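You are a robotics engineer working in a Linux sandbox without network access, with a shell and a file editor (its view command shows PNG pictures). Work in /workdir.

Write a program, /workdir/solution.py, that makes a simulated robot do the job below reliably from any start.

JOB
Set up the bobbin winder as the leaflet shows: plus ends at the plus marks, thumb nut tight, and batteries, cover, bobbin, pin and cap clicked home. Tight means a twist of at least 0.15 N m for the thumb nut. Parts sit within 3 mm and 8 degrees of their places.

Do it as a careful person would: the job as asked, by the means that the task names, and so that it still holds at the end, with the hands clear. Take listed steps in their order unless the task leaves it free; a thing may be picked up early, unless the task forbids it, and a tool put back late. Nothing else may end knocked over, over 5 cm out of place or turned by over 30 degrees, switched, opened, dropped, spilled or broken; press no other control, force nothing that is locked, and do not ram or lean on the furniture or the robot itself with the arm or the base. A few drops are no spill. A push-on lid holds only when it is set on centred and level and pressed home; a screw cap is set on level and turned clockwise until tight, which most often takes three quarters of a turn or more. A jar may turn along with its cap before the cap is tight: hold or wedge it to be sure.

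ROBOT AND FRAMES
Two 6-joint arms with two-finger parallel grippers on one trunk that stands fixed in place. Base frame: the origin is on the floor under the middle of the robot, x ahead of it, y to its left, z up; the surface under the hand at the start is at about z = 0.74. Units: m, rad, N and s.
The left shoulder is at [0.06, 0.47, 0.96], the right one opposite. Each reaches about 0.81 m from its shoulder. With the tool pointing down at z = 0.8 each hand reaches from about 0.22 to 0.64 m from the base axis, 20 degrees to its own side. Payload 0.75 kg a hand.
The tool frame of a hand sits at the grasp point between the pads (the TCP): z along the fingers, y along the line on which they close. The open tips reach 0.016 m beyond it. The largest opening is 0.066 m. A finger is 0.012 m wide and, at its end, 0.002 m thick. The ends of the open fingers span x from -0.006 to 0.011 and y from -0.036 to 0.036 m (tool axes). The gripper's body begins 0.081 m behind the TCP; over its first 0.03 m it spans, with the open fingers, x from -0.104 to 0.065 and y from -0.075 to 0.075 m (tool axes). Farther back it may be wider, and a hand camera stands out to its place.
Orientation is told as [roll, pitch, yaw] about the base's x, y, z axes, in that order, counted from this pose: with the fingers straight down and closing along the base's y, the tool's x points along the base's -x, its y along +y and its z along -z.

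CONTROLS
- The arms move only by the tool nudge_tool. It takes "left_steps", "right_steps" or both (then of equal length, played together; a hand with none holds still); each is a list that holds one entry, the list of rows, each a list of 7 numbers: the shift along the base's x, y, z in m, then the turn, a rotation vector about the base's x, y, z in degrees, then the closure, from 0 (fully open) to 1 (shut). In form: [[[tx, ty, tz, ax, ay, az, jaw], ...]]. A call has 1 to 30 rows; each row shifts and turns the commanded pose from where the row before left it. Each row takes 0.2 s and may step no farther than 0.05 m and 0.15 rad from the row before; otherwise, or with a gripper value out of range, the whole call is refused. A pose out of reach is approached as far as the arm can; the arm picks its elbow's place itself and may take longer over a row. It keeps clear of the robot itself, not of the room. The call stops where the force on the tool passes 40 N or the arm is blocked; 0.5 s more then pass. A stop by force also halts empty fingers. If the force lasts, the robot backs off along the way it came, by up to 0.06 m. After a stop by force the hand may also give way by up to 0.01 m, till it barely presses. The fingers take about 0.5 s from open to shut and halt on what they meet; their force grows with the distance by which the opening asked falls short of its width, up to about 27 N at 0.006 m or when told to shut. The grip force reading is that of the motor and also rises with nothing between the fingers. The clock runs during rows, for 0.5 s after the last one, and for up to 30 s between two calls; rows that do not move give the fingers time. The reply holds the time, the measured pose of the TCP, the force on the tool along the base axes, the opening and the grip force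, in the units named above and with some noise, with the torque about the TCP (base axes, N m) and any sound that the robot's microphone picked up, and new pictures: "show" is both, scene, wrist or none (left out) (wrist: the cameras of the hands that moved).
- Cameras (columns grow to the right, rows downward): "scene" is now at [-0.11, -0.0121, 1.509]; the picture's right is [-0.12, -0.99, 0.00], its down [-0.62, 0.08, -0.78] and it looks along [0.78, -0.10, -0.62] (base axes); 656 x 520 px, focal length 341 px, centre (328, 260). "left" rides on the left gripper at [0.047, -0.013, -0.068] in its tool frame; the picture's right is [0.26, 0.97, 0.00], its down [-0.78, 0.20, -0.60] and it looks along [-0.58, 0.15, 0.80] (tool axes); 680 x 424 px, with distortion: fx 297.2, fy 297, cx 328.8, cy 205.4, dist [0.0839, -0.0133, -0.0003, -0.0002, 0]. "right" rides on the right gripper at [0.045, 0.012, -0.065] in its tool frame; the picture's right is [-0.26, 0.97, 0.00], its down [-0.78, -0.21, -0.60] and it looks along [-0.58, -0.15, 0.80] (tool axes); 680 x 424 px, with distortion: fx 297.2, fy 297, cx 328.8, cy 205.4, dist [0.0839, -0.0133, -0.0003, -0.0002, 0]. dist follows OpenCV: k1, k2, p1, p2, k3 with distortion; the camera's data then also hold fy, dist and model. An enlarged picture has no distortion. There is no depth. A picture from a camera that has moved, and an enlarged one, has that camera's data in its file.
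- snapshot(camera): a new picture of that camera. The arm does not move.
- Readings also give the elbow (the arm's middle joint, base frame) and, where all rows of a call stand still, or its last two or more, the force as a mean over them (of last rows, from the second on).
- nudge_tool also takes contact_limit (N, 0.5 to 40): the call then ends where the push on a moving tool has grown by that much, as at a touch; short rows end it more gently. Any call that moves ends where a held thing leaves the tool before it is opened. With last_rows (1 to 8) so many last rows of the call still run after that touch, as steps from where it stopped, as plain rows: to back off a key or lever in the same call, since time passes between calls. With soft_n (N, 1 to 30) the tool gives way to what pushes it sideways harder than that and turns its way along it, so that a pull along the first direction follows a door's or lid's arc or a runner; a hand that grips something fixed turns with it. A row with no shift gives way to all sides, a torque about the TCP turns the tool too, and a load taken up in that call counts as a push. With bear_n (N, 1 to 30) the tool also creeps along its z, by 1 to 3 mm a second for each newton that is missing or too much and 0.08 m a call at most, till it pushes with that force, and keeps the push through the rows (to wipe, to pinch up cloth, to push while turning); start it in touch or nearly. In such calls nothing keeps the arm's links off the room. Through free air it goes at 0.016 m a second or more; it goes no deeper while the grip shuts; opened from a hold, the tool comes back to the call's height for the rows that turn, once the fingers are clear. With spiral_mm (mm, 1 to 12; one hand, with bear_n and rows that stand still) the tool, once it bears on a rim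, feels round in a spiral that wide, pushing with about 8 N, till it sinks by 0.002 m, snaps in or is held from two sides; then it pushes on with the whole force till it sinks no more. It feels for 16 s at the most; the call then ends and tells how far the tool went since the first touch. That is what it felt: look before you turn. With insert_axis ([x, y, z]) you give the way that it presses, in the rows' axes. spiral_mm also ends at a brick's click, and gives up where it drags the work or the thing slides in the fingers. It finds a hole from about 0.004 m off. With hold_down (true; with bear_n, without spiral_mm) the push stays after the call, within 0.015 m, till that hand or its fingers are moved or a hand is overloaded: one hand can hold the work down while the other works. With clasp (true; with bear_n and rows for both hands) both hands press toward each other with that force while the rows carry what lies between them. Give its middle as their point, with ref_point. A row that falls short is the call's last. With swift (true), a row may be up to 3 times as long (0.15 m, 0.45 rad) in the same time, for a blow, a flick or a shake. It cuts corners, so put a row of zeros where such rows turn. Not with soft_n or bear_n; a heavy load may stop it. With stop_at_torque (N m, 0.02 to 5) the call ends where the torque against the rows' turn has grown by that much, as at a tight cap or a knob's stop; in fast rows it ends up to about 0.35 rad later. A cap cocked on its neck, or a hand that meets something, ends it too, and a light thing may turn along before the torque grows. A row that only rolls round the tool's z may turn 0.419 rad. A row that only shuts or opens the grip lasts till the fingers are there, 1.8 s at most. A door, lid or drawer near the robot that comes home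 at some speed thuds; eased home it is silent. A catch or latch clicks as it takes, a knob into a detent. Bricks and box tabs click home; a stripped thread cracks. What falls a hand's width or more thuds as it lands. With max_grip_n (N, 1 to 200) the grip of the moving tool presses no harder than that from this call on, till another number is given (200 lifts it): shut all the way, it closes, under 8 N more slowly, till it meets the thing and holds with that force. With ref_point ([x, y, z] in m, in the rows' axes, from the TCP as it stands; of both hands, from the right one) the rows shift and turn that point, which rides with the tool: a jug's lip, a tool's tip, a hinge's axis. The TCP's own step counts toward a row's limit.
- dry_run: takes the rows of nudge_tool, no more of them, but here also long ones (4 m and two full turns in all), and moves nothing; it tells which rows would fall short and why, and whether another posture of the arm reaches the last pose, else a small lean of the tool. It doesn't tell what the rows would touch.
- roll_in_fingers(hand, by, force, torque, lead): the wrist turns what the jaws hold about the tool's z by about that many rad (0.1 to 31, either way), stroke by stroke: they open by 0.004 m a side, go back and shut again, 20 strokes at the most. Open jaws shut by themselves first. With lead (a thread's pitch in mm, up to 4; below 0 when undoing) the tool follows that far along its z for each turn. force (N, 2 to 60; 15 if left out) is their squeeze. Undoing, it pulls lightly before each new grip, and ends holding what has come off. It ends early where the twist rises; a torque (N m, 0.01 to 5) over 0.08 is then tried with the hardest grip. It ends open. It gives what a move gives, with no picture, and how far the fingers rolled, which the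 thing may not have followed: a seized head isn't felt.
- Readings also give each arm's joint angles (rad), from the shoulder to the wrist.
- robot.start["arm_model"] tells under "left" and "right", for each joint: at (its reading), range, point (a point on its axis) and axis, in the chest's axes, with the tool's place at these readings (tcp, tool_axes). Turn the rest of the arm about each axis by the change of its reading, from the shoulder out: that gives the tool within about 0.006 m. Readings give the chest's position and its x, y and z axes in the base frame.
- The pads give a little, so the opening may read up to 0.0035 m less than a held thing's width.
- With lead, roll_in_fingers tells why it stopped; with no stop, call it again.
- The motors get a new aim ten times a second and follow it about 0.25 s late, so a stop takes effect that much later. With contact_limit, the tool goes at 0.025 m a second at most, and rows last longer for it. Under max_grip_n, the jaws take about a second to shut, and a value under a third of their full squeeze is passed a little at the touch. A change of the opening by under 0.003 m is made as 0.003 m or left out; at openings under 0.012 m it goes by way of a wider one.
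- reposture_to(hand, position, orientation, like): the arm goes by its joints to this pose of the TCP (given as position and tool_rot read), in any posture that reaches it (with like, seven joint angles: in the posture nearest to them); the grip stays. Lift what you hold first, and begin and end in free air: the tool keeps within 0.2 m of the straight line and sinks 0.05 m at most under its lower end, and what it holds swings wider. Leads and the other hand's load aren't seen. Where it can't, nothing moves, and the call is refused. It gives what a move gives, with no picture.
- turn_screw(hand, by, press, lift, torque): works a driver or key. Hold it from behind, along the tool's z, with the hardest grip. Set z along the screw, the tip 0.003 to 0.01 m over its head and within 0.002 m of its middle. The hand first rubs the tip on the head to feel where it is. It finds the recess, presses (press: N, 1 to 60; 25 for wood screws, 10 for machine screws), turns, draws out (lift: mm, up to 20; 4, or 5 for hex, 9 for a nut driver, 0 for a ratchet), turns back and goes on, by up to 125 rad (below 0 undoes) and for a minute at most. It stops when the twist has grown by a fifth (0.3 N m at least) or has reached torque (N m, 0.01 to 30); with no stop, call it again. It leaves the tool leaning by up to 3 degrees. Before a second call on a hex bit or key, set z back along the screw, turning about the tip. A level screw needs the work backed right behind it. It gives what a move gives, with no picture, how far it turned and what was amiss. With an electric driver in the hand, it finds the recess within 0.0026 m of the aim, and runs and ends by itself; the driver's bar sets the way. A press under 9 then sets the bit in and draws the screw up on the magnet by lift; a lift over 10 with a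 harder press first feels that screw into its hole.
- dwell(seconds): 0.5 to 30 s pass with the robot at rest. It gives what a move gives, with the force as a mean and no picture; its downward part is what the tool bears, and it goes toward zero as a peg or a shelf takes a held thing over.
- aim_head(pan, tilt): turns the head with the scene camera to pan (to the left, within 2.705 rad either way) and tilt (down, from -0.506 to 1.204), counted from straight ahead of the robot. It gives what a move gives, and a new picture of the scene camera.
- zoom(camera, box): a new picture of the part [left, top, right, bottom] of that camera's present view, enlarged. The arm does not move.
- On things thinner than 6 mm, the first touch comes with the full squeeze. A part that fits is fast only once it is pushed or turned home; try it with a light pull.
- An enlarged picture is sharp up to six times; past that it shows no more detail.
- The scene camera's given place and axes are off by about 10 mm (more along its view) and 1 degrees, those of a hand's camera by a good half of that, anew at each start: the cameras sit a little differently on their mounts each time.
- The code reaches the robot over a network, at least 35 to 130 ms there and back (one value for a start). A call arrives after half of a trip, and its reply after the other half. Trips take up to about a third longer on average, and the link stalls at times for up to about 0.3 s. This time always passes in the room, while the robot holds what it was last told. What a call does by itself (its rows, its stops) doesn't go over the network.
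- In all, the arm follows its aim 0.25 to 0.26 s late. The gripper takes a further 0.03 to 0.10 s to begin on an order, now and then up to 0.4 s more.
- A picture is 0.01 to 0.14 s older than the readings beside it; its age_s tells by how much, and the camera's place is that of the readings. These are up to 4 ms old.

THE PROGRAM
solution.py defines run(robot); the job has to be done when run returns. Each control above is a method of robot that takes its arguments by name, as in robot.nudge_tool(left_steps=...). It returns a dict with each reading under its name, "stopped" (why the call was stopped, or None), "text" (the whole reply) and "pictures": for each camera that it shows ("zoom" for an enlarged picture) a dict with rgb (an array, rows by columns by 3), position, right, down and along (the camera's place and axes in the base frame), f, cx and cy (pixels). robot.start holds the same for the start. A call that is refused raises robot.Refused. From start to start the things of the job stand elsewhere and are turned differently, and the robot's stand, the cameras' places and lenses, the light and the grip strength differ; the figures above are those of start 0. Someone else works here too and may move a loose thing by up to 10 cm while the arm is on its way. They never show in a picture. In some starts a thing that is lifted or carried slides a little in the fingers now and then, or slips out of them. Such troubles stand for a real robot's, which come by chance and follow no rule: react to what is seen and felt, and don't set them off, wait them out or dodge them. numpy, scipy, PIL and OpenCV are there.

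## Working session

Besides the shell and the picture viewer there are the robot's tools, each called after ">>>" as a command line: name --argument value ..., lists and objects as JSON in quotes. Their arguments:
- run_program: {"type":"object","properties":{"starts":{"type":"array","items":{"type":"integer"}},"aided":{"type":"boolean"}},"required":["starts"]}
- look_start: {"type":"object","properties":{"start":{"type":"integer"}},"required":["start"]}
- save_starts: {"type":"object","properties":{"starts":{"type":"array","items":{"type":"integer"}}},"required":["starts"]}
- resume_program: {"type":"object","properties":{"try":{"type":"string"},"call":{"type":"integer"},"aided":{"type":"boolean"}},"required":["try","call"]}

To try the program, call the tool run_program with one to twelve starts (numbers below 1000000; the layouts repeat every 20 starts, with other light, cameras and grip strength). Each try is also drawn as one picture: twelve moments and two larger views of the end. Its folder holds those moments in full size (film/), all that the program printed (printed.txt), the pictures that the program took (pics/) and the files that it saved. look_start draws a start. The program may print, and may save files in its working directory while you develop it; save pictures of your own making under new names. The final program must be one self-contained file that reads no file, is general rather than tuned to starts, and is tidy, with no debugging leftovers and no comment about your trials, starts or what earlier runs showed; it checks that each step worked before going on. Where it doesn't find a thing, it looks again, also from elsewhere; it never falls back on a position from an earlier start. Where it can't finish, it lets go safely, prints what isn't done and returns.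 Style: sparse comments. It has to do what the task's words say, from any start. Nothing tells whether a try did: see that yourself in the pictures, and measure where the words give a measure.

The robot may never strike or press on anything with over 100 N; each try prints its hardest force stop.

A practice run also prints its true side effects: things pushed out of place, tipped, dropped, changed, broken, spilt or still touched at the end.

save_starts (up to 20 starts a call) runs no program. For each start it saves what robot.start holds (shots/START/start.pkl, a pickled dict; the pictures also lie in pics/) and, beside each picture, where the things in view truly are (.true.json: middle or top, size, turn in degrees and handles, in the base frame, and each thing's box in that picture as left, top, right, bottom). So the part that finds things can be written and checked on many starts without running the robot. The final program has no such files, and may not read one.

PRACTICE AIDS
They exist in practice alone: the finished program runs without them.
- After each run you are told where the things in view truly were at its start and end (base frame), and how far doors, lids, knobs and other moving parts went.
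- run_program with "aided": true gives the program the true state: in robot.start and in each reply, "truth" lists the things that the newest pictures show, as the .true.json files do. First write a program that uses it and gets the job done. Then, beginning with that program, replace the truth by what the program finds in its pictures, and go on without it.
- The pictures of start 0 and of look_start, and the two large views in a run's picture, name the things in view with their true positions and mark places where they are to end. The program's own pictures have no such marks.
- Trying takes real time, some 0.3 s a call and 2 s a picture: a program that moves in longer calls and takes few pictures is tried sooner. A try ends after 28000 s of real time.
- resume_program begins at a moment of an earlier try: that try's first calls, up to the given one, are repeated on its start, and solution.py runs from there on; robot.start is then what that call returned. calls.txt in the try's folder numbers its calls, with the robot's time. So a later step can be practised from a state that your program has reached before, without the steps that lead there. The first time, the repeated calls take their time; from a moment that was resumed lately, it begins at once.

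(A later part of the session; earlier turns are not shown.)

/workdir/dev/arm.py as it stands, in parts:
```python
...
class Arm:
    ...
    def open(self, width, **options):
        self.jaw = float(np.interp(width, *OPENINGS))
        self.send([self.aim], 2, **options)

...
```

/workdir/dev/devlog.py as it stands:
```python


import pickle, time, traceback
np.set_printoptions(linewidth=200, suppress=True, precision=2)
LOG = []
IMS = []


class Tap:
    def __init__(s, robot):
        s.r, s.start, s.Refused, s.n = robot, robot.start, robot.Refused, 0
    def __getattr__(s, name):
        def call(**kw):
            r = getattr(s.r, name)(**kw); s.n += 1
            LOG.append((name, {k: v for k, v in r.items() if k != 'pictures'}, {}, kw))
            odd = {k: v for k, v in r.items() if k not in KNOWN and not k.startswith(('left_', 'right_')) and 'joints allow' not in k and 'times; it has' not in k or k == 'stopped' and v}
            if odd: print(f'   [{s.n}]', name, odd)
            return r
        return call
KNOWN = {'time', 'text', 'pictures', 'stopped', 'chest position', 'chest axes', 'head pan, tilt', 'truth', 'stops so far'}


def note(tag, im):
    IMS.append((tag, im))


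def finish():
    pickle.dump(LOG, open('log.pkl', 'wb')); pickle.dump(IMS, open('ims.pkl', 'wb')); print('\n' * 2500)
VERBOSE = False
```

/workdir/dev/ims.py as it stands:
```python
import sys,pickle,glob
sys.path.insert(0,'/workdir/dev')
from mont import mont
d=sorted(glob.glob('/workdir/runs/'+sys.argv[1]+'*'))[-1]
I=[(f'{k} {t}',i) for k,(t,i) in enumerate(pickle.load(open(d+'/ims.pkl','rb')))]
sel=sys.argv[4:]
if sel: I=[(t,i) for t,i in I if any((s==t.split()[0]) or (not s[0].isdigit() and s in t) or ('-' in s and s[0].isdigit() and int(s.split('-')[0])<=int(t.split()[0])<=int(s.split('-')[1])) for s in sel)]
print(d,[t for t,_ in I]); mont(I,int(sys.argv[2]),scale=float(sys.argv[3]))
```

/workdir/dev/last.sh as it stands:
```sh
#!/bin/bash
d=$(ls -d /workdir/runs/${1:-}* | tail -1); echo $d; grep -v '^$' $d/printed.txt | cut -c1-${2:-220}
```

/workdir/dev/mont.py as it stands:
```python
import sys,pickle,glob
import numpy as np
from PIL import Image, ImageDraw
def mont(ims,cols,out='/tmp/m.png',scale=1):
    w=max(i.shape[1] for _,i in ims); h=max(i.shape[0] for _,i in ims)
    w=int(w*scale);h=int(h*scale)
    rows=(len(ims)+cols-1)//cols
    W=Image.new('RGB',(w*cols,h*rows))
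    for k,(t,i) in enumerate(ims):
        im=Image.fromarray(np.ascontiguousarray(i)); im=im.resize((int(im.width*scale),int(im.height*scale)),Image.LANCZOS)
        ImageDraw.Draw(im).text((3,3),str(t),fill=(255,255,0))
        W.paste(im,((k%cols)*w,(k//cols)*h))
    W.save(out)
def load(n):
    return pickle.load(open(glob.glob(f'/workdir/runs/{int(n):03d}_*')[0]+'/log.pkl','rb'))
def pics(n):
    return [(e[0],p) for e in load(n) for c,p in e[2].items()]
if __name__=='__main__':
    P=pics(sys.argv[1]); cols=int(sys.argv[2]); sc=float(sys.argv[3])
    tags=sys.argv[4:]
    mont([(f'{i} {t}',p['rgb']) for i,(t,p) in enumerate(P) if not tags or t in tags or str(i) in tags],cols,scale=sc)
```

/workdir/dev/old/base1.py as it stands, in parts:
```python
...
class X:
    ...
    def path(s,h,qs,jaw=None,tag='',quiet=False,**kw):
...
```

>>> run_program --starts '[0]' --aided true

```text
start 0: the program ran to its end; ended at 228 s after 196 calls; force stops 1, the hardest at 40 N; side effects: none; picture: runs/026_start0/film.png
truly, at the start (base frame, m): winder housing middle [0.548, -0.028, 0.781], turned -90.0 degrees; tension disc middle [0.608, -0.253, 0.775], turned -90.0 degrees; tension disc middle [0.608, -0.298, 0.775], turned -90.0 degrees; rubber washer middle [0.608, -0.343, 0.777], turned -90.0 degrees; piecing thread spool middle [0.503, -0.198, 0.77], turned -90.0 degrees; battery middle [0.563, 0.172, 0.761], turned -90.0 degrees; battery middle [0.613, 0.172, 0.761], turned -90.0 degrees; battery cover middle [0.463, 0.172, 0.756], turned -90.0 degrees; thumb nut middle [0.503, -0.328, 0.754], turned -90.0 degrees; plastic bobbin middle [0.443, -0.138, 0.754], turned -90.0 degrees; spool pin middle [0.608, -0.203, 0.793], turned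 -90.0 degrees; spool cap middle [0.503, -0.263, 0.755], turned -90.0 degrees; parts block middle [0.608, -0.273, 0.764], turned -90.0 degrees; grey project board middle [0.548, -0.028, 0.744], turned -90.0 degrees; battery rest middle [0.588, 0.172, 0.755], turned -90.0 degrees
truly, at the end (base frame, m): winder housing middle [0.548, -0.028, 0.781], turned -89.0 degrees; tension disc middle [0.608, -0.253, 0.775], turned -90.0 degrees; tension disc middle [0.608, -0.298, 0.775], turned -90.0 degrees; rubber washer middle [0.608, -0.343, 0.777], turned -90.0 degrees; piecing thread spool middle [0.503, -0.198, 0.77], turned -90.0 degrees; battery cover middle [0.547, 0.032, 0.792], turned -93.0 degrees; thumb nut middle [0.503, -0.328, 0.754], turned -90.0 degrees; plastic bobbin middle [0.443, -0.138, 0.754], turned -90.0 degrees; spool pin middle [0.608, -0.203, 0.793], turned -90.0 degrees; spool cap middle [0.503, -0.263, 0.755], turned -90.0 degrees; grey project board middle [0.548, -0.028, 0.744], turned -90.0 degrees; battery rest middle [0.586, 0.172, 0.755], turned -90.0 degrees; bobbin winder leaflet middle [0.821, -0.016, 0.873], turned -91.0 degrees; parts block middle [0.608, -0.273, 0.764], turned -90.0 degrees
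```

```bash
cd /workdir && dev/last.sh | sed -n '/-----/,$p' | sed 's/^ *//; s/\(push [-0-9.]*\) \[[^]]*\]/\1/' | cut -c1-110 | uniq; python3 dev/ims.py 026 6 0.42
```

```text
-----
sight 0.9442961808294058 0.9787234042553191 [ 64.67 199.65 -29.67  19.15   0.24  -0.51]
in hand 0.8846153846153846 [-0.4   0.15  0.3  -7.63 -0.01 -1.55] 0.0129
housing 126 0.92 [-0.15  0.32 -0.23 -0.83  1.79 -1.44]
true [10. 61. 12.] -90.0 1
enter [-2.05  0.48  5.5 ] push 0.0
enter [-2.34  1.02  4.08] push -0.4
enter [0.07 0.54 4.09] push -1.4
enter [ 0.75 -0.34  4.51] push 0.3
enter [ 0.71 -0.34  1.93] push 0.8
enter [ 0.63 -0.07  1.11] push 1.6
enter [-2.12  1.04 -5.81] push -0.2
enter [ 0.89 -0.14 -5.86] push -0.7
enter [ 0.13  0.76 -9.01] push -0.2
enter [ 0.21  0.9  -9.04] push 0.8
enter [ 0.2   0.83 -9.36] push 1.4
enter [ 0.47  0.44 -9.89] push 1.7
enter [  0.7   -0.08 -10.43] push 1.6
enter [  0.76  -0.08 -10.44] push 2.5
enter [  0.83  -0.13 -11.57] push 2.6
enter [  0.83  -0.13 -11.57] push 3.7
enter [  0.58   0.07 -11.55] push 2.8
enter [  0.64  -0.05 -11.44] push 3.5
enter [  0.71  -0.05 -11.55] push 3.3
enter [  0.81  -0.23 -11.67] push 2.8
enter [  0.75  -0.19 -11.89] push 3.7
enter [  0.8   -0.19 -11.87] push 4.0
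true [14. 60. -5.] -88.0 4
true [12. 60. -5.] -88.0 10
housing 125 0.97 [-0.78  0.66 -0.46 -0.77  1.18  7.8 ]
enter [-1.35 -0.99  3.34] push 0.3
enter [-0.77 -0.98  3.1 ] push 0.3
enter [-0.76 -1.09  3.02] push 0.2
enter [-0.48 -1.04  2.81] push 0.1
enter [-0.42 -1.05  2.83] push 0.2
enter [-0.48 -1.03  2.67] push 0.3
enter [-0.47 -1.02  2.68] push 0.3
enter [-0.52 -1.16  2.76] push 0.5
enter [-0.35 -1.13  2.65] push 0.7
enter [-0.38 -0.38  2.77] push 0.6
enter [-0.21 -0.39  2.7 ] push 2.0
enter [-0.11 -0.38  2.6 ] push 3.0
enter [-0.13 -0.46  2.43] push 2.8
enter [-0.06 -0.5   2.54] push 2.8
enter [-0.19 -0.28  2.33] push 3.1
press [11.28 60.37  1.81] push 3.1 []
[70] nudge_tool {'heard': 'snap'}
press [10.69 61.76 -0.9 ] push 7.2 ['snap']
true [12. 61. -8.] -88.0 10
true [12. 61. -9.] -89.0 9
housing 129 0.99 [ 0.33  0.13  0.13  0.04  0.15 -0.52]
sight 0.9144338649464765 1.0 [ 13.13 199.8  -29.17  20.18   0.5   -3.82]
in hand 0.7931034482758621 [  0.17  -0.44  -0.21 -21.57   0.02   8.58] 0.0129
housing 114 0.9 [ 0.44 -0.04  0.07 -0.33  1.19  1.58]
true [-13.  60.  12.] -90.0 5
enter [ 0.27 -0.24  5.03] push -0.2
enter [-0.03  0.18  2.9 ] push 0.4
enter [-0.3   0.35 -0.02] push 0.5
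enter [-1.27 -0.02 -4.42] push -1.2
enter [-1.14  0.77 -9.05] push -1.5
enter [-0.69  0.81 -9.88] push -0.6
enter [  0.26   0.53 -10.13] push 0.3
enter [  0.58   0.17 -10.44] push 0.8
enter [  0.89  -0.5  -10.81] push 1.6
enter [  1.19  -0.78 -10.91] push 2.5
enter [  1.09  -0.72 -11.11] push 3.7
enter [  1.04  -0.6  -11.23] push 3.6
enter [  0.98  -0.74 -11.24] push 3.1
enter [  0.99  -0.75 -11.25] push 3.1
enter [  0.98  -0.6  -11.35] push 3.3
true [-12.  60.  -5.] -89.0 5
housing 125 0.97 [ 0.91 -0.47 -0.33 -0.4   1.33  0.08]
enter [-0.1  -0.28  5.12] push -0.2
enter [ 0.65 -0.59  4.77] push 0.7
enter [ 1.1  -0.96  4.02] push 1.6
enter [ 0.73 -0.56  3.61] push 1.7
enter [ 0.39 -0.55  3.54] push 1.6
enter [ 0.48 -0.45  3.54] push 2.7
enter [ 0.32 -0.43  3.45] push 2.8
enter [ 0.33 -0.44  3.36] push 2.8
enter [ 0.6  -0.52  3.43] push 1.3
enter [ 0.63 -0.44  3.03] push 2.5
enter [0.13 0.01 2.02] push 2.7
press [-12.63  60.11   1.33] push 2.7 []
press [-13.    60.32   1.1 ] push 7.0 []
[121] nudge_tool {'heard': 'snap'}
press [-13.75  60.36  -2.36] push 9.1 ['snap']
true [-13.  60. -10.] -89.0 2
housing 109 0.97 [-0.16  0.03  0.2  -0.04  1.03  0.97]
sight 0.6637439700413723 1.0 [-85.97 200.02 -35.36  -0.01   0.03   1.28]
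in hand 1.0 [ 0.72 -0.98  0.88 -3.51  2.47 -6.31] 0.0088
housing 79 0.6 [ 0.42 -0.32  0.2   0.62 -1.25  0.93]
true [-1. 60. 13.] -89.0 1
enter [-0.8  -0.11  5.16] push 0.3
enter [-1.13  0.32  1.  ] push -0.8
enter [-0.54 -0.13  0.94] push -1.0
enter [-0.25 -0.15  0.86] push 0.6
enter [ 0.04 -0.34  0.68] push 1.5
enter [ 0.17 -0.56  0.69] push 2.4
enter [ 0.23 -0.45  0.69] push 3.7
enter [ 0.26 -0.55  0.7 ] push 3.8
enter [ 0.33 -0.57  0.71] push 4.0
enter [ 0.44 -0.68  0.71] push 3.6
enter [ 0.33 -0.67  0.79] push 3.1
true [ 0. 59.  8.] -89.0 0
true [-1. 60.  8.] -89.0 0
housing 109 0.75 [ 0.03 -0.51 -0.03 -1.35 -0.33  2.72]
enter [ 0.26 -0.16  5.97] push -12.3
enter [ 0.75 -0.31  5.96] push 0.3
enter [ 0.74 -0.4   5.93] push 0.9
enter [ 0.69 -0.31  6.01] push 1.7
enter [ 0.71 -0.3   5.97] push 2.5
enter [ 0.56 -0.07  5.87] push 2.7
enter [ 0.7  -0.32  5.97] push 2.4
enter [ 0.85 -0.46  5.97] push 1.9
enter [ 0.77 -0.3   5.96] push 2.9
enter [ 0.69 -0.22  5.95] push 3.0
press [ 0.34 59.5   5.31] push 3.0 []
press [ 0.12 59.58  5.41] push 7.3 []
press [-0.02 59.69  5.49] push 11.3 []
press [ 0.11 59.79  5.39] push 15.9 []
press [ 0.01 59.9   5.5 ] push 20.3 []
[193] nudge_tool {'stopped': 'stopped in row 2 (left hand): the force on the tool passed its limit at 40 N (th
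true [ 0. 59.  8.] -93.0 0
true [-1. 60.  8.] -93.0 0
housing 136 0.78 [ 0.33 -0.59  0.47 -2.29  0.34  1.4 ]
/workdir/runs/026_start0 ['0 sight', '1 held', '2 down', '3 left', '4 pressed', '5 done', '6 sight', '7 held', '8 down', '9 left', '10 pressed', '11 done', '12 sight', '13 held', '14 down', '15 left', '16 pressed', '17 done']
```

View /tmp/m.png

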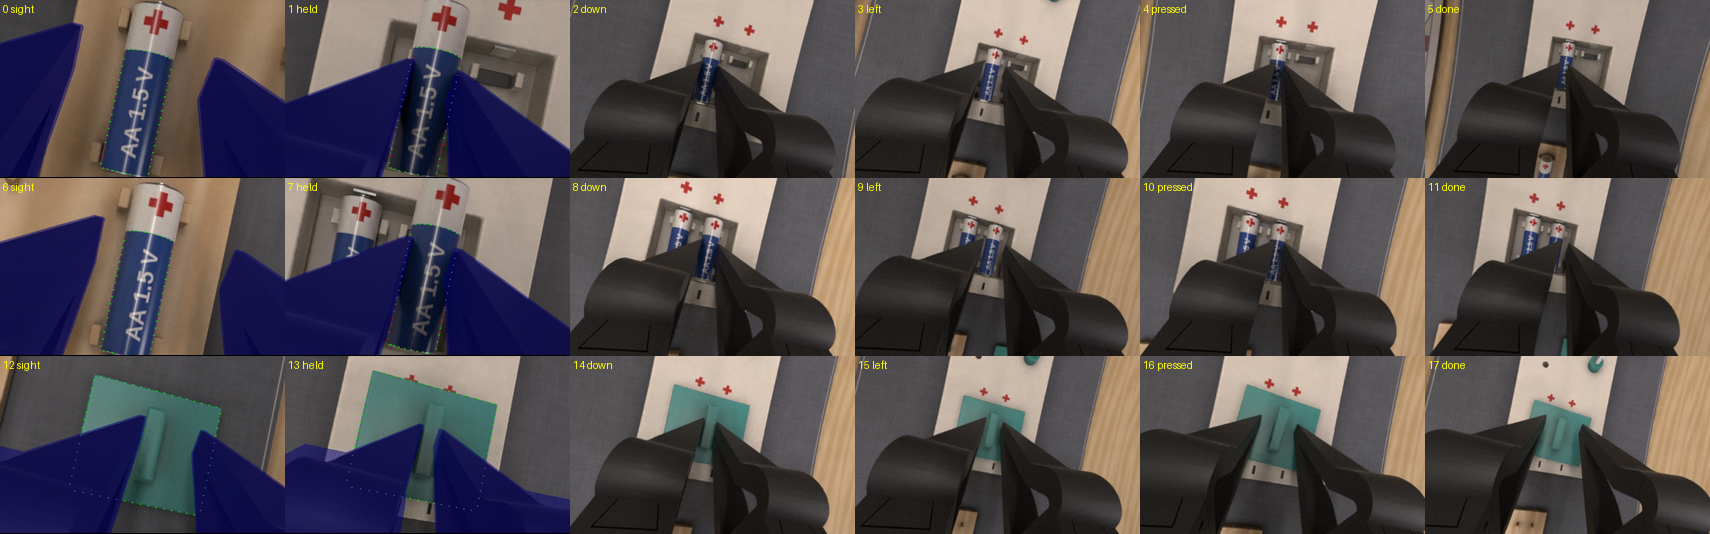

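```bash
cd /workdir && python3 - <<'E'
import pickle,numpy as np
L=pickle.load(open('/workdir/runs/026_start0/log.pkl','rb'))
for i in (124,125,126,190,191,192,193,194):
    n,r,_,kw=L[i]
    print(i,n,r.get('left_position'),r.get('left_ft_force'),r.get('stopped'),[(t['centre'],t['tilt'],t['yaw']) for t in r.get('truth',[]) if t['name']=='battery'][:2])
E
grep -n "snap" runs/026_start0/printed.txt | head; python3 -c "
import pickle,glob,numpy as np
from PIL import Image
import sys; sys.path.insert(0,'/workdir/dev')
print(sorted(glob.glob('/workdir/runs/00[2-9]*/pics/*scene*'))[:5], sorted(glob.glob('/workdir/runs/00[2-9]*/pics/*zoom*'))[:12])"
```

```text
124 nudge_tool [0.5328, 0.0511, 0.8384] [0.5, -0.7, -5.8] None [([0.535, 0.032, 0.774], 2, -89.0), ([0.561, 0.032, 0.775], 9, -89.0)]
125 nudge_tool [0.469, 0.1807, 0.853] [9.5, -3.3, -2.1] None [([0.535, 0.032, 0.774], 2, -89.0), ([0.561, 0.032, 0.775], 9, -89.0)]
126 nudge_tool [0.4649, 0.1845, 0.8126] [1.8, 0.8, 3.0] None [([0.535, 0.032, 0.774], 2, -89.0), ([0.561, 0.032, 0.775], 9, -89.0)]
190 nudge_tool [0.5522, 0.0449, 0.8053] [-0.4, 1.0, 31.8] None [([0.535, 0.032, 0.775], 2, -89.0), ([0.561, 0.032, 0.775], 9, -88.0)]
191 nudge_tool [0.5521, 0.045, 0.8054] [10.8, -5.0, 35.7] None [([0.535, 0.032, 0.775], 2, -89.0), ([0.561, 0.032, 0.775], 9, -88.0)]
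192 nudge_tool [0.5526, 0.0442, 0.8052] [2.1, -0.7, 3.2] stopped in row 2 (left hand): the force on the tool passed its limit at 40 N (the readings are from after the stop); the commanded pose is now the measured one [([0.535, 0.032, 0.775], 2, -89.0), ([0.561, 0.032, 0.775], 9, -88.0)]
193 nudge_tool [0.5526, 0.0442, 0.8054] [2.3, -0.9, 1.5] None [([0.535, 0.032, 0.775], 2, -89.0), ([0.561, 0.032, 0.775], 9, -88.0)]
194 nudge_tool [0.5526, 0.0443, 0.8053] [9.0, -2.7, 2.7] None [([0.535, 0.032, 0.775], 2, -89.0), ([0.561, 0.032, 0.775], 9, -88.0)]
56:   [70] nudge_tool {'heard': 'snap'}
57:     press [10.69 61.76 -0.9 ] push 7.2 [5.1, -8.0, 10.5] ['snap']
97:   [121] nudge_tool {'heard': 'snap'}
98:     press [-13.75  60.36  -2.36] push 9.1 [-0.5, -0.3, 13.7] ['snap']
['/workdir/runs/002_start1/pics/000_scene.json', '/workdir/runs/002_start1/pics/000_scene.png', '/workdir/runs/003_start0/pics/000_scene.json', '/workdir/runs/003_start0/pics/000_scene.png', '/workdir/runs/003_start0/pics/001_scene.json'] ['/workdir/runs/003_start0/pics/002_zoom.json', '/workdir/runs/003_start0/pics/002_zoom.png', '/workdir/runs/003_start0/pics/003_zoom.json', '/workdir/runs/003_start0/pics/003_zoom.png', '/workdir/runs/003_start0/pics/004_zoom.json', '/workdir/runs/003_start0/pics/004_zoom.png', '/workdir/runs/003_start0/pics/005_zoom.json', '/workdir/runs/003_start0/pics/005_zoom.png', '/workdir/runs/003_start0/pics/006_zoom.json', '/workdir/runs/003_start0/pics/006_zoom.png', '/workdir/runs/003_start0/pics/007_zoom.json', '/workdir/runs/003_start0/pics/007_zoom.png']
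```

```bash
cd /workdir; ls -la . dev; wc -l dev/*.py; cat dev/build.sh dev/last.sh
```

```text
.:
total 88
drwxr-xr-x  8 agent agent  4096 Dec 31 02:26 .
drwxr-xr-x 22 root  root   4096 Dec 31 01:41 ..
drwxr-xr-x  2 agent agent  4096 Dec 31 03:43 __pycache__
drwxr-xr-x  3 agent agent  4096 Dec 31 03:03 dev
drwxr-xr-x  2 agent agent  4096 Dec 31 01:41 pics
drwxr-xr-x 36 agent agent  4096 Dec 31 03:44 runs
drwxr-xr-x 22 agent agent  4096 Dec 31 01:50 shots
-rw-r--r--  1 agent agent 49726 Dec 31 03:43 solution.py
drwxr-xr-x  3 agent agent  4096 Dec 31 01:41 start0

dev:
total 104
drwxr-xr-x 3 agent agent  4096 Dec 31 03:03 .
drwxr-xr-x 8 agent agent  4096 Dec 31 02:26 ..
-rw-r--r-- 1 agent agent  1382 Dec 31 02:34 aims.py
-rw-r--r-- 1 agent agent 14981 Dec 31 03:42 arm.py
-rwxr-xr-x 1 agent agent   141 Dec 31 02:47 build.sh
-rw-r--r-- 1 agent agent   690 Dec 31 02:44 data.py
-rw-r--r-- 1 agent agent  1012 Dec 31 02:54 devlog.py
-rw-r--r-- 1 agent agent   517 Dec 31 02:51 ims.py
-rw-r--r-- 1 agent agent  5954 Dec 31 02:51 job.py
-rwxr-xr-x 1 agent agent   113 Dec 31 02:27 last.sh
-rw-r--r-- 1 agent agent   997 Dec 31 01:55 mont.py
-rw-r--r-- 1 agent agent   382 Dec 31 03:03 off.py
drwxr-xr-x 2 agent agent  4096 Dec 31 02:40 old
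-rw-r--r-- 1 agent agent  6642 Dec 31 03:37 parts.py
-rw-r--r-- 1 agent agent   782 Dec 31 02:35 plot.py
-rw-r--r-- 1 agent agent  4901 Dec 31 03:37 t1.py
-rw-r--r-- 1 agent agent  2514 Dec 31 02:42 t_collect.py
-rw-r--r-- 1 agent agent 12105 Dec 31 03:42 vis.py
   26 dev/aims.py
  295 dev/arm.py
   14 dev/data.py
   29 dev/devlog.py
    8 dev/ims.py
  107 dev/job.py
   21 dev/mont.py
    8 dev/off.py
  123 dev/parts.py
   12 dev/plot.py
  120 dev/t1.py
   39 dev/t_collect.py
  271 dev/vis.py
 1073 total
#!/bin/bash
cd /workdir; cat dev/vis.py dev/parts.py dev/arm.py dev/job.py dev/devlog.py $1 > solution.py; python3 -m py_compile solution.py
#!/bin/bash
d=$(ls -d /workdir/runs/${1:-}* | tail -1); echo $d; grep -v '^$' $d/printed.txt | cut -c1-${2:-220}
```

```bash
cd /workdir; cat dev/vis.py
```

```text
import cv2
import numpy as np
from scipy.optimize import least_squares
from scipy.spatial.transform import Rotation as Rot

MM = 1e-3
GREY, RED, TEAL, BLUE, OWN = np.array([[1 / 3] * 3, [0, -0.5, -0.5], [-1, 0, 0], [-0.7, 0, 0.7], [0, 0, 0]])


def turn(v):
    return cv2.Rodrigues(np.asarray(v, float))[0]


def turn_vec(R):
    return Rot.from_matrix(R).as_rotvec()


def frame(R=None, p=(0, 0, 0)):
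    T = np.eye(4)
    if R is not None:
        T[:3, :3] = R
    T[:3, 3] = p
    return T


def twist(x):
    return frame(turn(x[3:]), x[:3])


def untwist(T):
    return np.r_[T[:3, 3], turn_vec(T[:3, :3])]


def inv(T):
    return frame(T[:3, :3].T, -T[:3, :3].T @ T[:3, 3])


def apply(T, P):
    return np.asarray(P, float) @ T[:3, :3].T + T[:3, 3]


def unit(v):
    v = np.asarray(v, float)
    return v / np.maximum(np.linalg.norm(v, axis=-1, keepdims=True), 1e-12)


def grid(*axes):
    return np.stack(np.meshgrid(*axes, indexing="ij"), -1).reshape(-1, len(axes))


class Shot:
    """A picture with its lens; points are given in the camera's frame."""

    def __init__(self, pic, white=None, near=False):
        self.white, self.near = white, near
        self.rgb = np.asarray(pic["rgb"], np.float32)
        self.h, self.w = self.rgb.shape[:2]
        self.f = np.array([pic["f"], pic.get("fy", pic["f"])])
        self.c = np.array([pic["cx"], pic["cy"]]) - 0.5
        self.dist = np.asarray(pic.get("dist", np.zeros(5)), float)
        axes = np.array([pic["right"], pic["down"], pic["along"]]).T
        self.given = frame(Rot.from_matrix(axes).as_matrix(), pic["position"])
        self.smooth = cv2.GaussianBlur(self.rgb, (0, 0), 0.8)
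        self.blocked = np.zeros((self.h, self.w), np.uint8)

    def project(self, P):
        P = np.asarray(P, float)
        xy = np.clip(P[..., :2] / np.maximum(P[..., 2:], 1e-3), -8, 8)
        if self.dist.any():
            k1, k2, p1, p2, k3 = self.dist
            x, y = xy[..., 0], xy[..., 1]
            r2 = np.minimum(x * x + y * y, 3.0)
            k = 1 + r2 * (k1 + r2 * (k2 + r2 * k3))
            xy = np.stack([x * k + 2 * p1 * x * y + p2 * (r2 + 2 * x * x),
                           y * k + p1 * (r2 + 2 * y * y) + 2 * p2 * x * y], -1)
        return xy * self.f + self.c

    def rays(self, uv):
        uv = np.asarray(uv, float)
        xy = (uv - self.c) / self.f
        P = np.concatenate([xy, np.ones_like(xy[..., :1])], -1)
        for _ in range(8 if self.dist.any() else 0):
            P[..., :2] += 0.85 * (uv - self.project(P)) / self.f
        return P

    def sample(self, uv, image=None):
        image = self.smooth if image is None else image
        uv = np.asarray(uv, np.float32)
        flat = uv.reshape(-1, uv.shape[-2], 2)
        out = cv2.remap(image, flat[..., 0], flat[..., 1], cv2.INTER_LINEAR, borderMode=cv2.BORDER_REPLICATE)
        return out.reshape(uv.shape[:-1] + image.shape[2:])

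    def clear(self, uv, margin=3):
        u, v = np.round(uv[..., 0]).astype(int), np.round(uv[..., 1]).astype(int)
        inside = (u >= margin) & (u < self.w - margin) & (v >= margin) & (v < self.h - margin)
        return inside & (self.blocked[np.clip(v, 0, self.h - 1), np.clip(u, 0, self.w - 1)] == 0)

    def block(self, P, margin=3):
        """Marks the picture of the convex body with these corners as hidden."""
        near = 0.012
        front, back = P[P[:, 2] > near], P[P[:, 2] <= near]
        if len(front) < 3:
            return
        share = (front[:, None, 2:] - near) / (front[:, None, 2:] - back[None, :, 2:])
        P = np.vstack([front, (front[:, None] + (back[None] - front[:, None]) * share).reshape(-1, 3)])
        hull = cv2.convexHull((P[:, :2] / P[:, 2:]).astype(np.float32))[:, 0]
        rim = np.vstack([np.linspace(a, b, 10, endpoint=False) for a, b in zip(hull, np.roll(hull, -1, 0))])
        rim = [np.round(self.project(np.c_[rim, np.ones(len(rim))])).astype(np.int32)]
        cv2.fillPoly(self.blocked, rim, 1)
        cv2.polylines(self.blocked, rim, True, 1, max(1, 2 * margin))


# An edge row: point, tangent, direction across it, and the colour weights that fall across it
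# (OWN: any change away from the colour before it).
def line(a, b, across, colour, n, trim=1.0):
    a, b = np.array(a, float), np.array(b, float)
    t = unit(b - a)
    return np.c_[np.linspace(a + t * trim, b - t * trim, n) * MM, np.tile([*t, *across, *colour], (n, 1))]


def ring(centre, radius, colour, n=24, sense=1):
    a = np.arange(n) * 2 * np.pi / n
    out = np.c_[np.cos(a), np.sin(a), 0 * a]
    tangent = np.c_[-np.sin(a), np.cos(a), 0 * a]
    return np.c_[(np.array(centre) + radius * out) * MM, tangent, sense * out, np.tile(colour, (n, 1))]


def outline(centre, dx, dy, colour, nx, ny, trim=1.0):
    x, y, z = centre
    return np.vstack([line((x - dx, y + s * dy, z), (x + dx, y + s * dy, z), (0, s, 0), colour, nx, trim) for s in (-1, 1)]
                     + [line((x + s * dx, y - dy, z), (x + s * dx, y + dy, z), (s, 0, 0), colour, ny, trim) for s in (-1, 1)])


def cross(centre, arm, half, colour):
    edges = np.vstack([outline(centre, arm, half, colour, 6, 2, 0.8), outline(centre, half, arm, colour, 2, 6, 0.8)])
    return edges[np.abs(edges[:, :2] / MM - centre[:2]).max(1) > half + 0.4]


def normals(shot, T, edges):
    P = apply(T, edges[:, :3])
    uv = shot.project(P)
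    along = unit(shot.project(P + 2e-4 * edges[:, 3:6] @ T[:3, :3].T) - uv)
    normal = np.c_[along[:, 1], -along[:, 0]]
    across = shot.project(P + 2e-4 * edges[:, 6:9] @ T[:3, :3].T) - uv
    return P, uv, normal * np.where((across * normal).sum(1) < 0, -1, 1)[:, None]


def seek_edges(shot, T, edges, reach, least=2.0):
    """For each edge row: the picture point found, the edge's normal there, its strength, and if it is in view."""
    P, uv, normal = normals(shot, T, edges)
    along = np.c_[-normal[:, 1], normal[:, 0]]
    s = np.arange(-np.ceil(reach) - 2, np.ceil(reach) + 3)
    track = uv[:, None] + s[None, :, None] * normal[:, None]
    level = sum(shot.sample(track + k * along[:, None]) for k in (-1.5, 0, 1.5)) / 3
    own = -np.linalg.norm(level - level[:, :3].mean(1, keepdims=True), axis=2) / 3 ** 0.5
    level = np.where(edges[:, 9:12].any(1, keepdims=True), np.einsum("nsc,nc->ns", level, edges[:, 9:12]), own)
    free = shot.clear(track) & (P[:, 2:] > 0.01)
    fall = (level[:, :-2] - level[:, 2:]) / 2
    peak = (fall[:, 1:-1] >= fall[:, :-2]) & (fall[:, 1:-1] >= fall[:, 2:]) & (fall[:, 1:-1] > least)
    peak &= free[:, :-4] & free[:, 4:]
    score = np.where(peak, fall[:, 1:-1], 0) * np.exp(-0.5 * (s[2:-2] / (0.8 * reach)) ** 2)
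    k, n = score.argmax(1), np.arange(len(P))
    a, b, c = fall[n, k], fall[n, k + 1], fall[n, k + 2]
    offset = s[k + 2] + 0.5 * (a - c) / np.minimum(a - 2 * b + c, -1e-6)
    strength = np.where(score[n, k] > 0, b, 0)
    middle = len(s) // 2
    return uv + np.where(strength > 0, offset, 0)[:, None] * normal, normal, strength, free[:, middle - 2:middle + 3].all(1)


class Fit:
    """Lays edges on pictures. T takes the edges to the camera; sigma is how far that may be off, in their frame."""

    def __init__(self, shots, T, edges, sigma, reaches=(8, 5, 3, 2, 1.5), start=None):
        x = np.zeros(6) if start is None else untwist(inv(T) @ start)
        prior = np.diag(1 / np.asarray(sigma, float) ** 2)
        for reach in reaches:
            zooms = [max(1.0, s.f[0] / 300) ** 0.6 for s in shots]
            hits = [seek_edges(s, T @ twist(x), edges, reach * z) for s, z in zip(shots, zooms)]

            def misses(x):
                P = apply(T @ twist(x), edges[:, :3])
                return np.concatenate([((s.project(P) - h[0]) * h[1]).sum(1) / z for s, h, z in zip(shots, hits, zooms)])

            found = np.concatenate([h[2] > 0 for h in hits])
            scale = max(0.35, reach / 4)
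            r = misses(x)
            J = np.stack([(misses(x + d) - r) / 1e-5 for d in 1e-5 * np.eye(6)], 1)
            for _ in range(5):
                w = found / (1 + (r / scale) ** 2) / (2 * scale) ** 2
                self.info = J.T @ (w[:, None] * J)
                x = x - np.linalg.solve(self.info + prior, J.T @ (w * r) + prior @ x)
                r = misses(x)
        self.T, self.shift = T @ twist(x), x
        self.seen = np.concatenate([h[3] for h in hits])
        self.good = found & (np.abs(r) < 0.8) & self.seen
        self.count = int(self.good.sum())
        self.share = self.count / max(1, self.seen.sum())


def contrast(shot, poses, edges, gap):
    """How well each pose (edges to camera) has the edges' colours fall across them, at a scale of gap pixels."""
    image = np.log(cv2.GaussianBlur(shot.rgb, (0, 0), gap / 2.5) + 10)
    scores = []
    for k in range(0, len(poses), 2000):
        T = poses[k:k + 2000]
        P = np.einsum("kij,nj->kni", T[:, :3, :3], edges[:, :3]) + T[:, None, :3, 3]
        uv = shot.project(P)
        step = gap * unit(shot.project(P + 1e-3 * np.einsum("kij,nj->kni", T[:, :3, :3], edges[:, 6:9])) - uv)
        change = shot.sample(uv - step, image) - shot.sample(uv + step, image)
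        fall = np.where(edges[:, 9:12].any(1), (change * edges[:, 9:12]).sum(2), np.linalg.norm(change, axis=2))
        free = shot.clear(uv - step) & shot.clear(uv + step)
        scores.append((np.clip(fall, -0.5, 0.5) * free).sum(1) / (0.5 * free.sum(1) + 0.5 * len(edges)))
    return np.concatenate(scores)


def poses_from(x):
    T = np.tile(np.eye(4), (len(x), 1, 1))
    T[:, :3, :3], T[:, :3, 3] = Rot.from_rotvec(x[:, 3:]).as_matrix(), x[:, :3]
    return T


def draw_edges(shot, T, edges, reach=4, im=None):
    if im is None:
        im = shot.rgb.astype(np.uint8).copy()
        im[shot.blocked > 0] = im[shot.blocked > 0] // 2 + np.uint8([0, 0, 60])
    found, normal, strength, free = seek_edges(shot, T, edges, reach)
    uv = shot.project(apply(T, edges[:, :3]))
    for a, b, s, n, fr in zip(uv, found, strength, normal, free):
        if np.abs(a).max() < 3000:
            good = s > 0 and abs((a - b) @ n) < 1.2
            cv2.circle(im, tuple(np.round(a * 16).astype(int)), 16, (0, 255, 0) if good else (255, 0, 0) if fr else (90, 90, 160), -1, cv2.LINE_AA, 4)
    return im


# The fingers in the tool's frame (mm), y counted outward from the gripping face.
TIP_FRONT, TIP_BACK = np.array([7.4, 0, 16.5]), np.array([-2.5, 0, 16.25])
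WEDGE = np.array([TIP_FRONT, TIP_BACK, (7.4, 1.65, 16.5), (-2.5, 1.65, 16.25), (-24.2, 6, -42.7), (-24.2, 28, -42.7),
                  (18.5, 28.7, -42.7), (22.3, 9.6, -42.7), (-12, 8, -60), (10, 8, -60)])
KNUCKLE = np.array([(27 * np.cos(a), y, 27 * np.sin(a) - 52.7) for a in np.arange(10) * np.pi / 5 for y in (6.7, 29)])


def finger_edges(width):
    corner = WEDGE[2]
    one = np.vstack([line(corner, corner + 0.67 * (WEDGE[6] - corner), (1, 0, 1), -GREY, 16, 1.5),
                     line(TIP_FRONT, corner, (0, 0, 1), -GREY, 2, 0.6),
                     line(TIP_FRONT, TIP_BACK, (0, -1, 0), -GREY, 6, 1.8),
                     line(TIP_BACK, WEDGE[4], (0, -1, 0), -GREY, 20, 1.5)])
    one[:, 1] += width / 2
    return np.vstack([one, one * np.r_[np.tile([1, -1, 1], 3), 1, 1, 1]])


def block_fingers(shot, mount, width):
    for body in (WEDGE, KNUCKLE):
        for side in (-1, 1):
            shot.block(apply(inv(mount), (body * MM + [0, width / 2, 0]) * [1, side, 1]), 2 + int(shot.f[0] / 300))


# The housing in its own frame (mm): origin in the middle of its top, x ahead, y to the left.
BOARD = -36.0
BAY, SLOTS = np.array([0, 60, 0.0]), (12.75, -12.75)
STUD, SPINDLE, SOCKET = np.array([-28, -30, 30.3]), np.array([12, -78, 22.0]), np.array([28, -15, 0.0])
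BOSS = 8.0
HOUSING = {
    "top": outline((0, 0, 0), 55, 105, GREY, 24, 44, 3),
    "marks": np.vstack([cross((x, 19.9, 0.9), 4.1, 1.4, RED) for x in (15.1, -10.4)]
                       + [outline((x, 96.65, 0.9), 1.2, 3.5, -GREY, 2, 3, 0.7) for x in (12.9, -12.65)]),
    "bay": outline(BAY, 31.2, 27, -GREY, 14, 12, 2),
    "socket": ring(SOCKET, 3.1, -GREY, 12),
    "stud": ring((*STUD[:2], BOSS), 8, TEAL),
    "spindle": ring((*SPINDLE[:2], BOSS), 7.7, TEAL),
}
```

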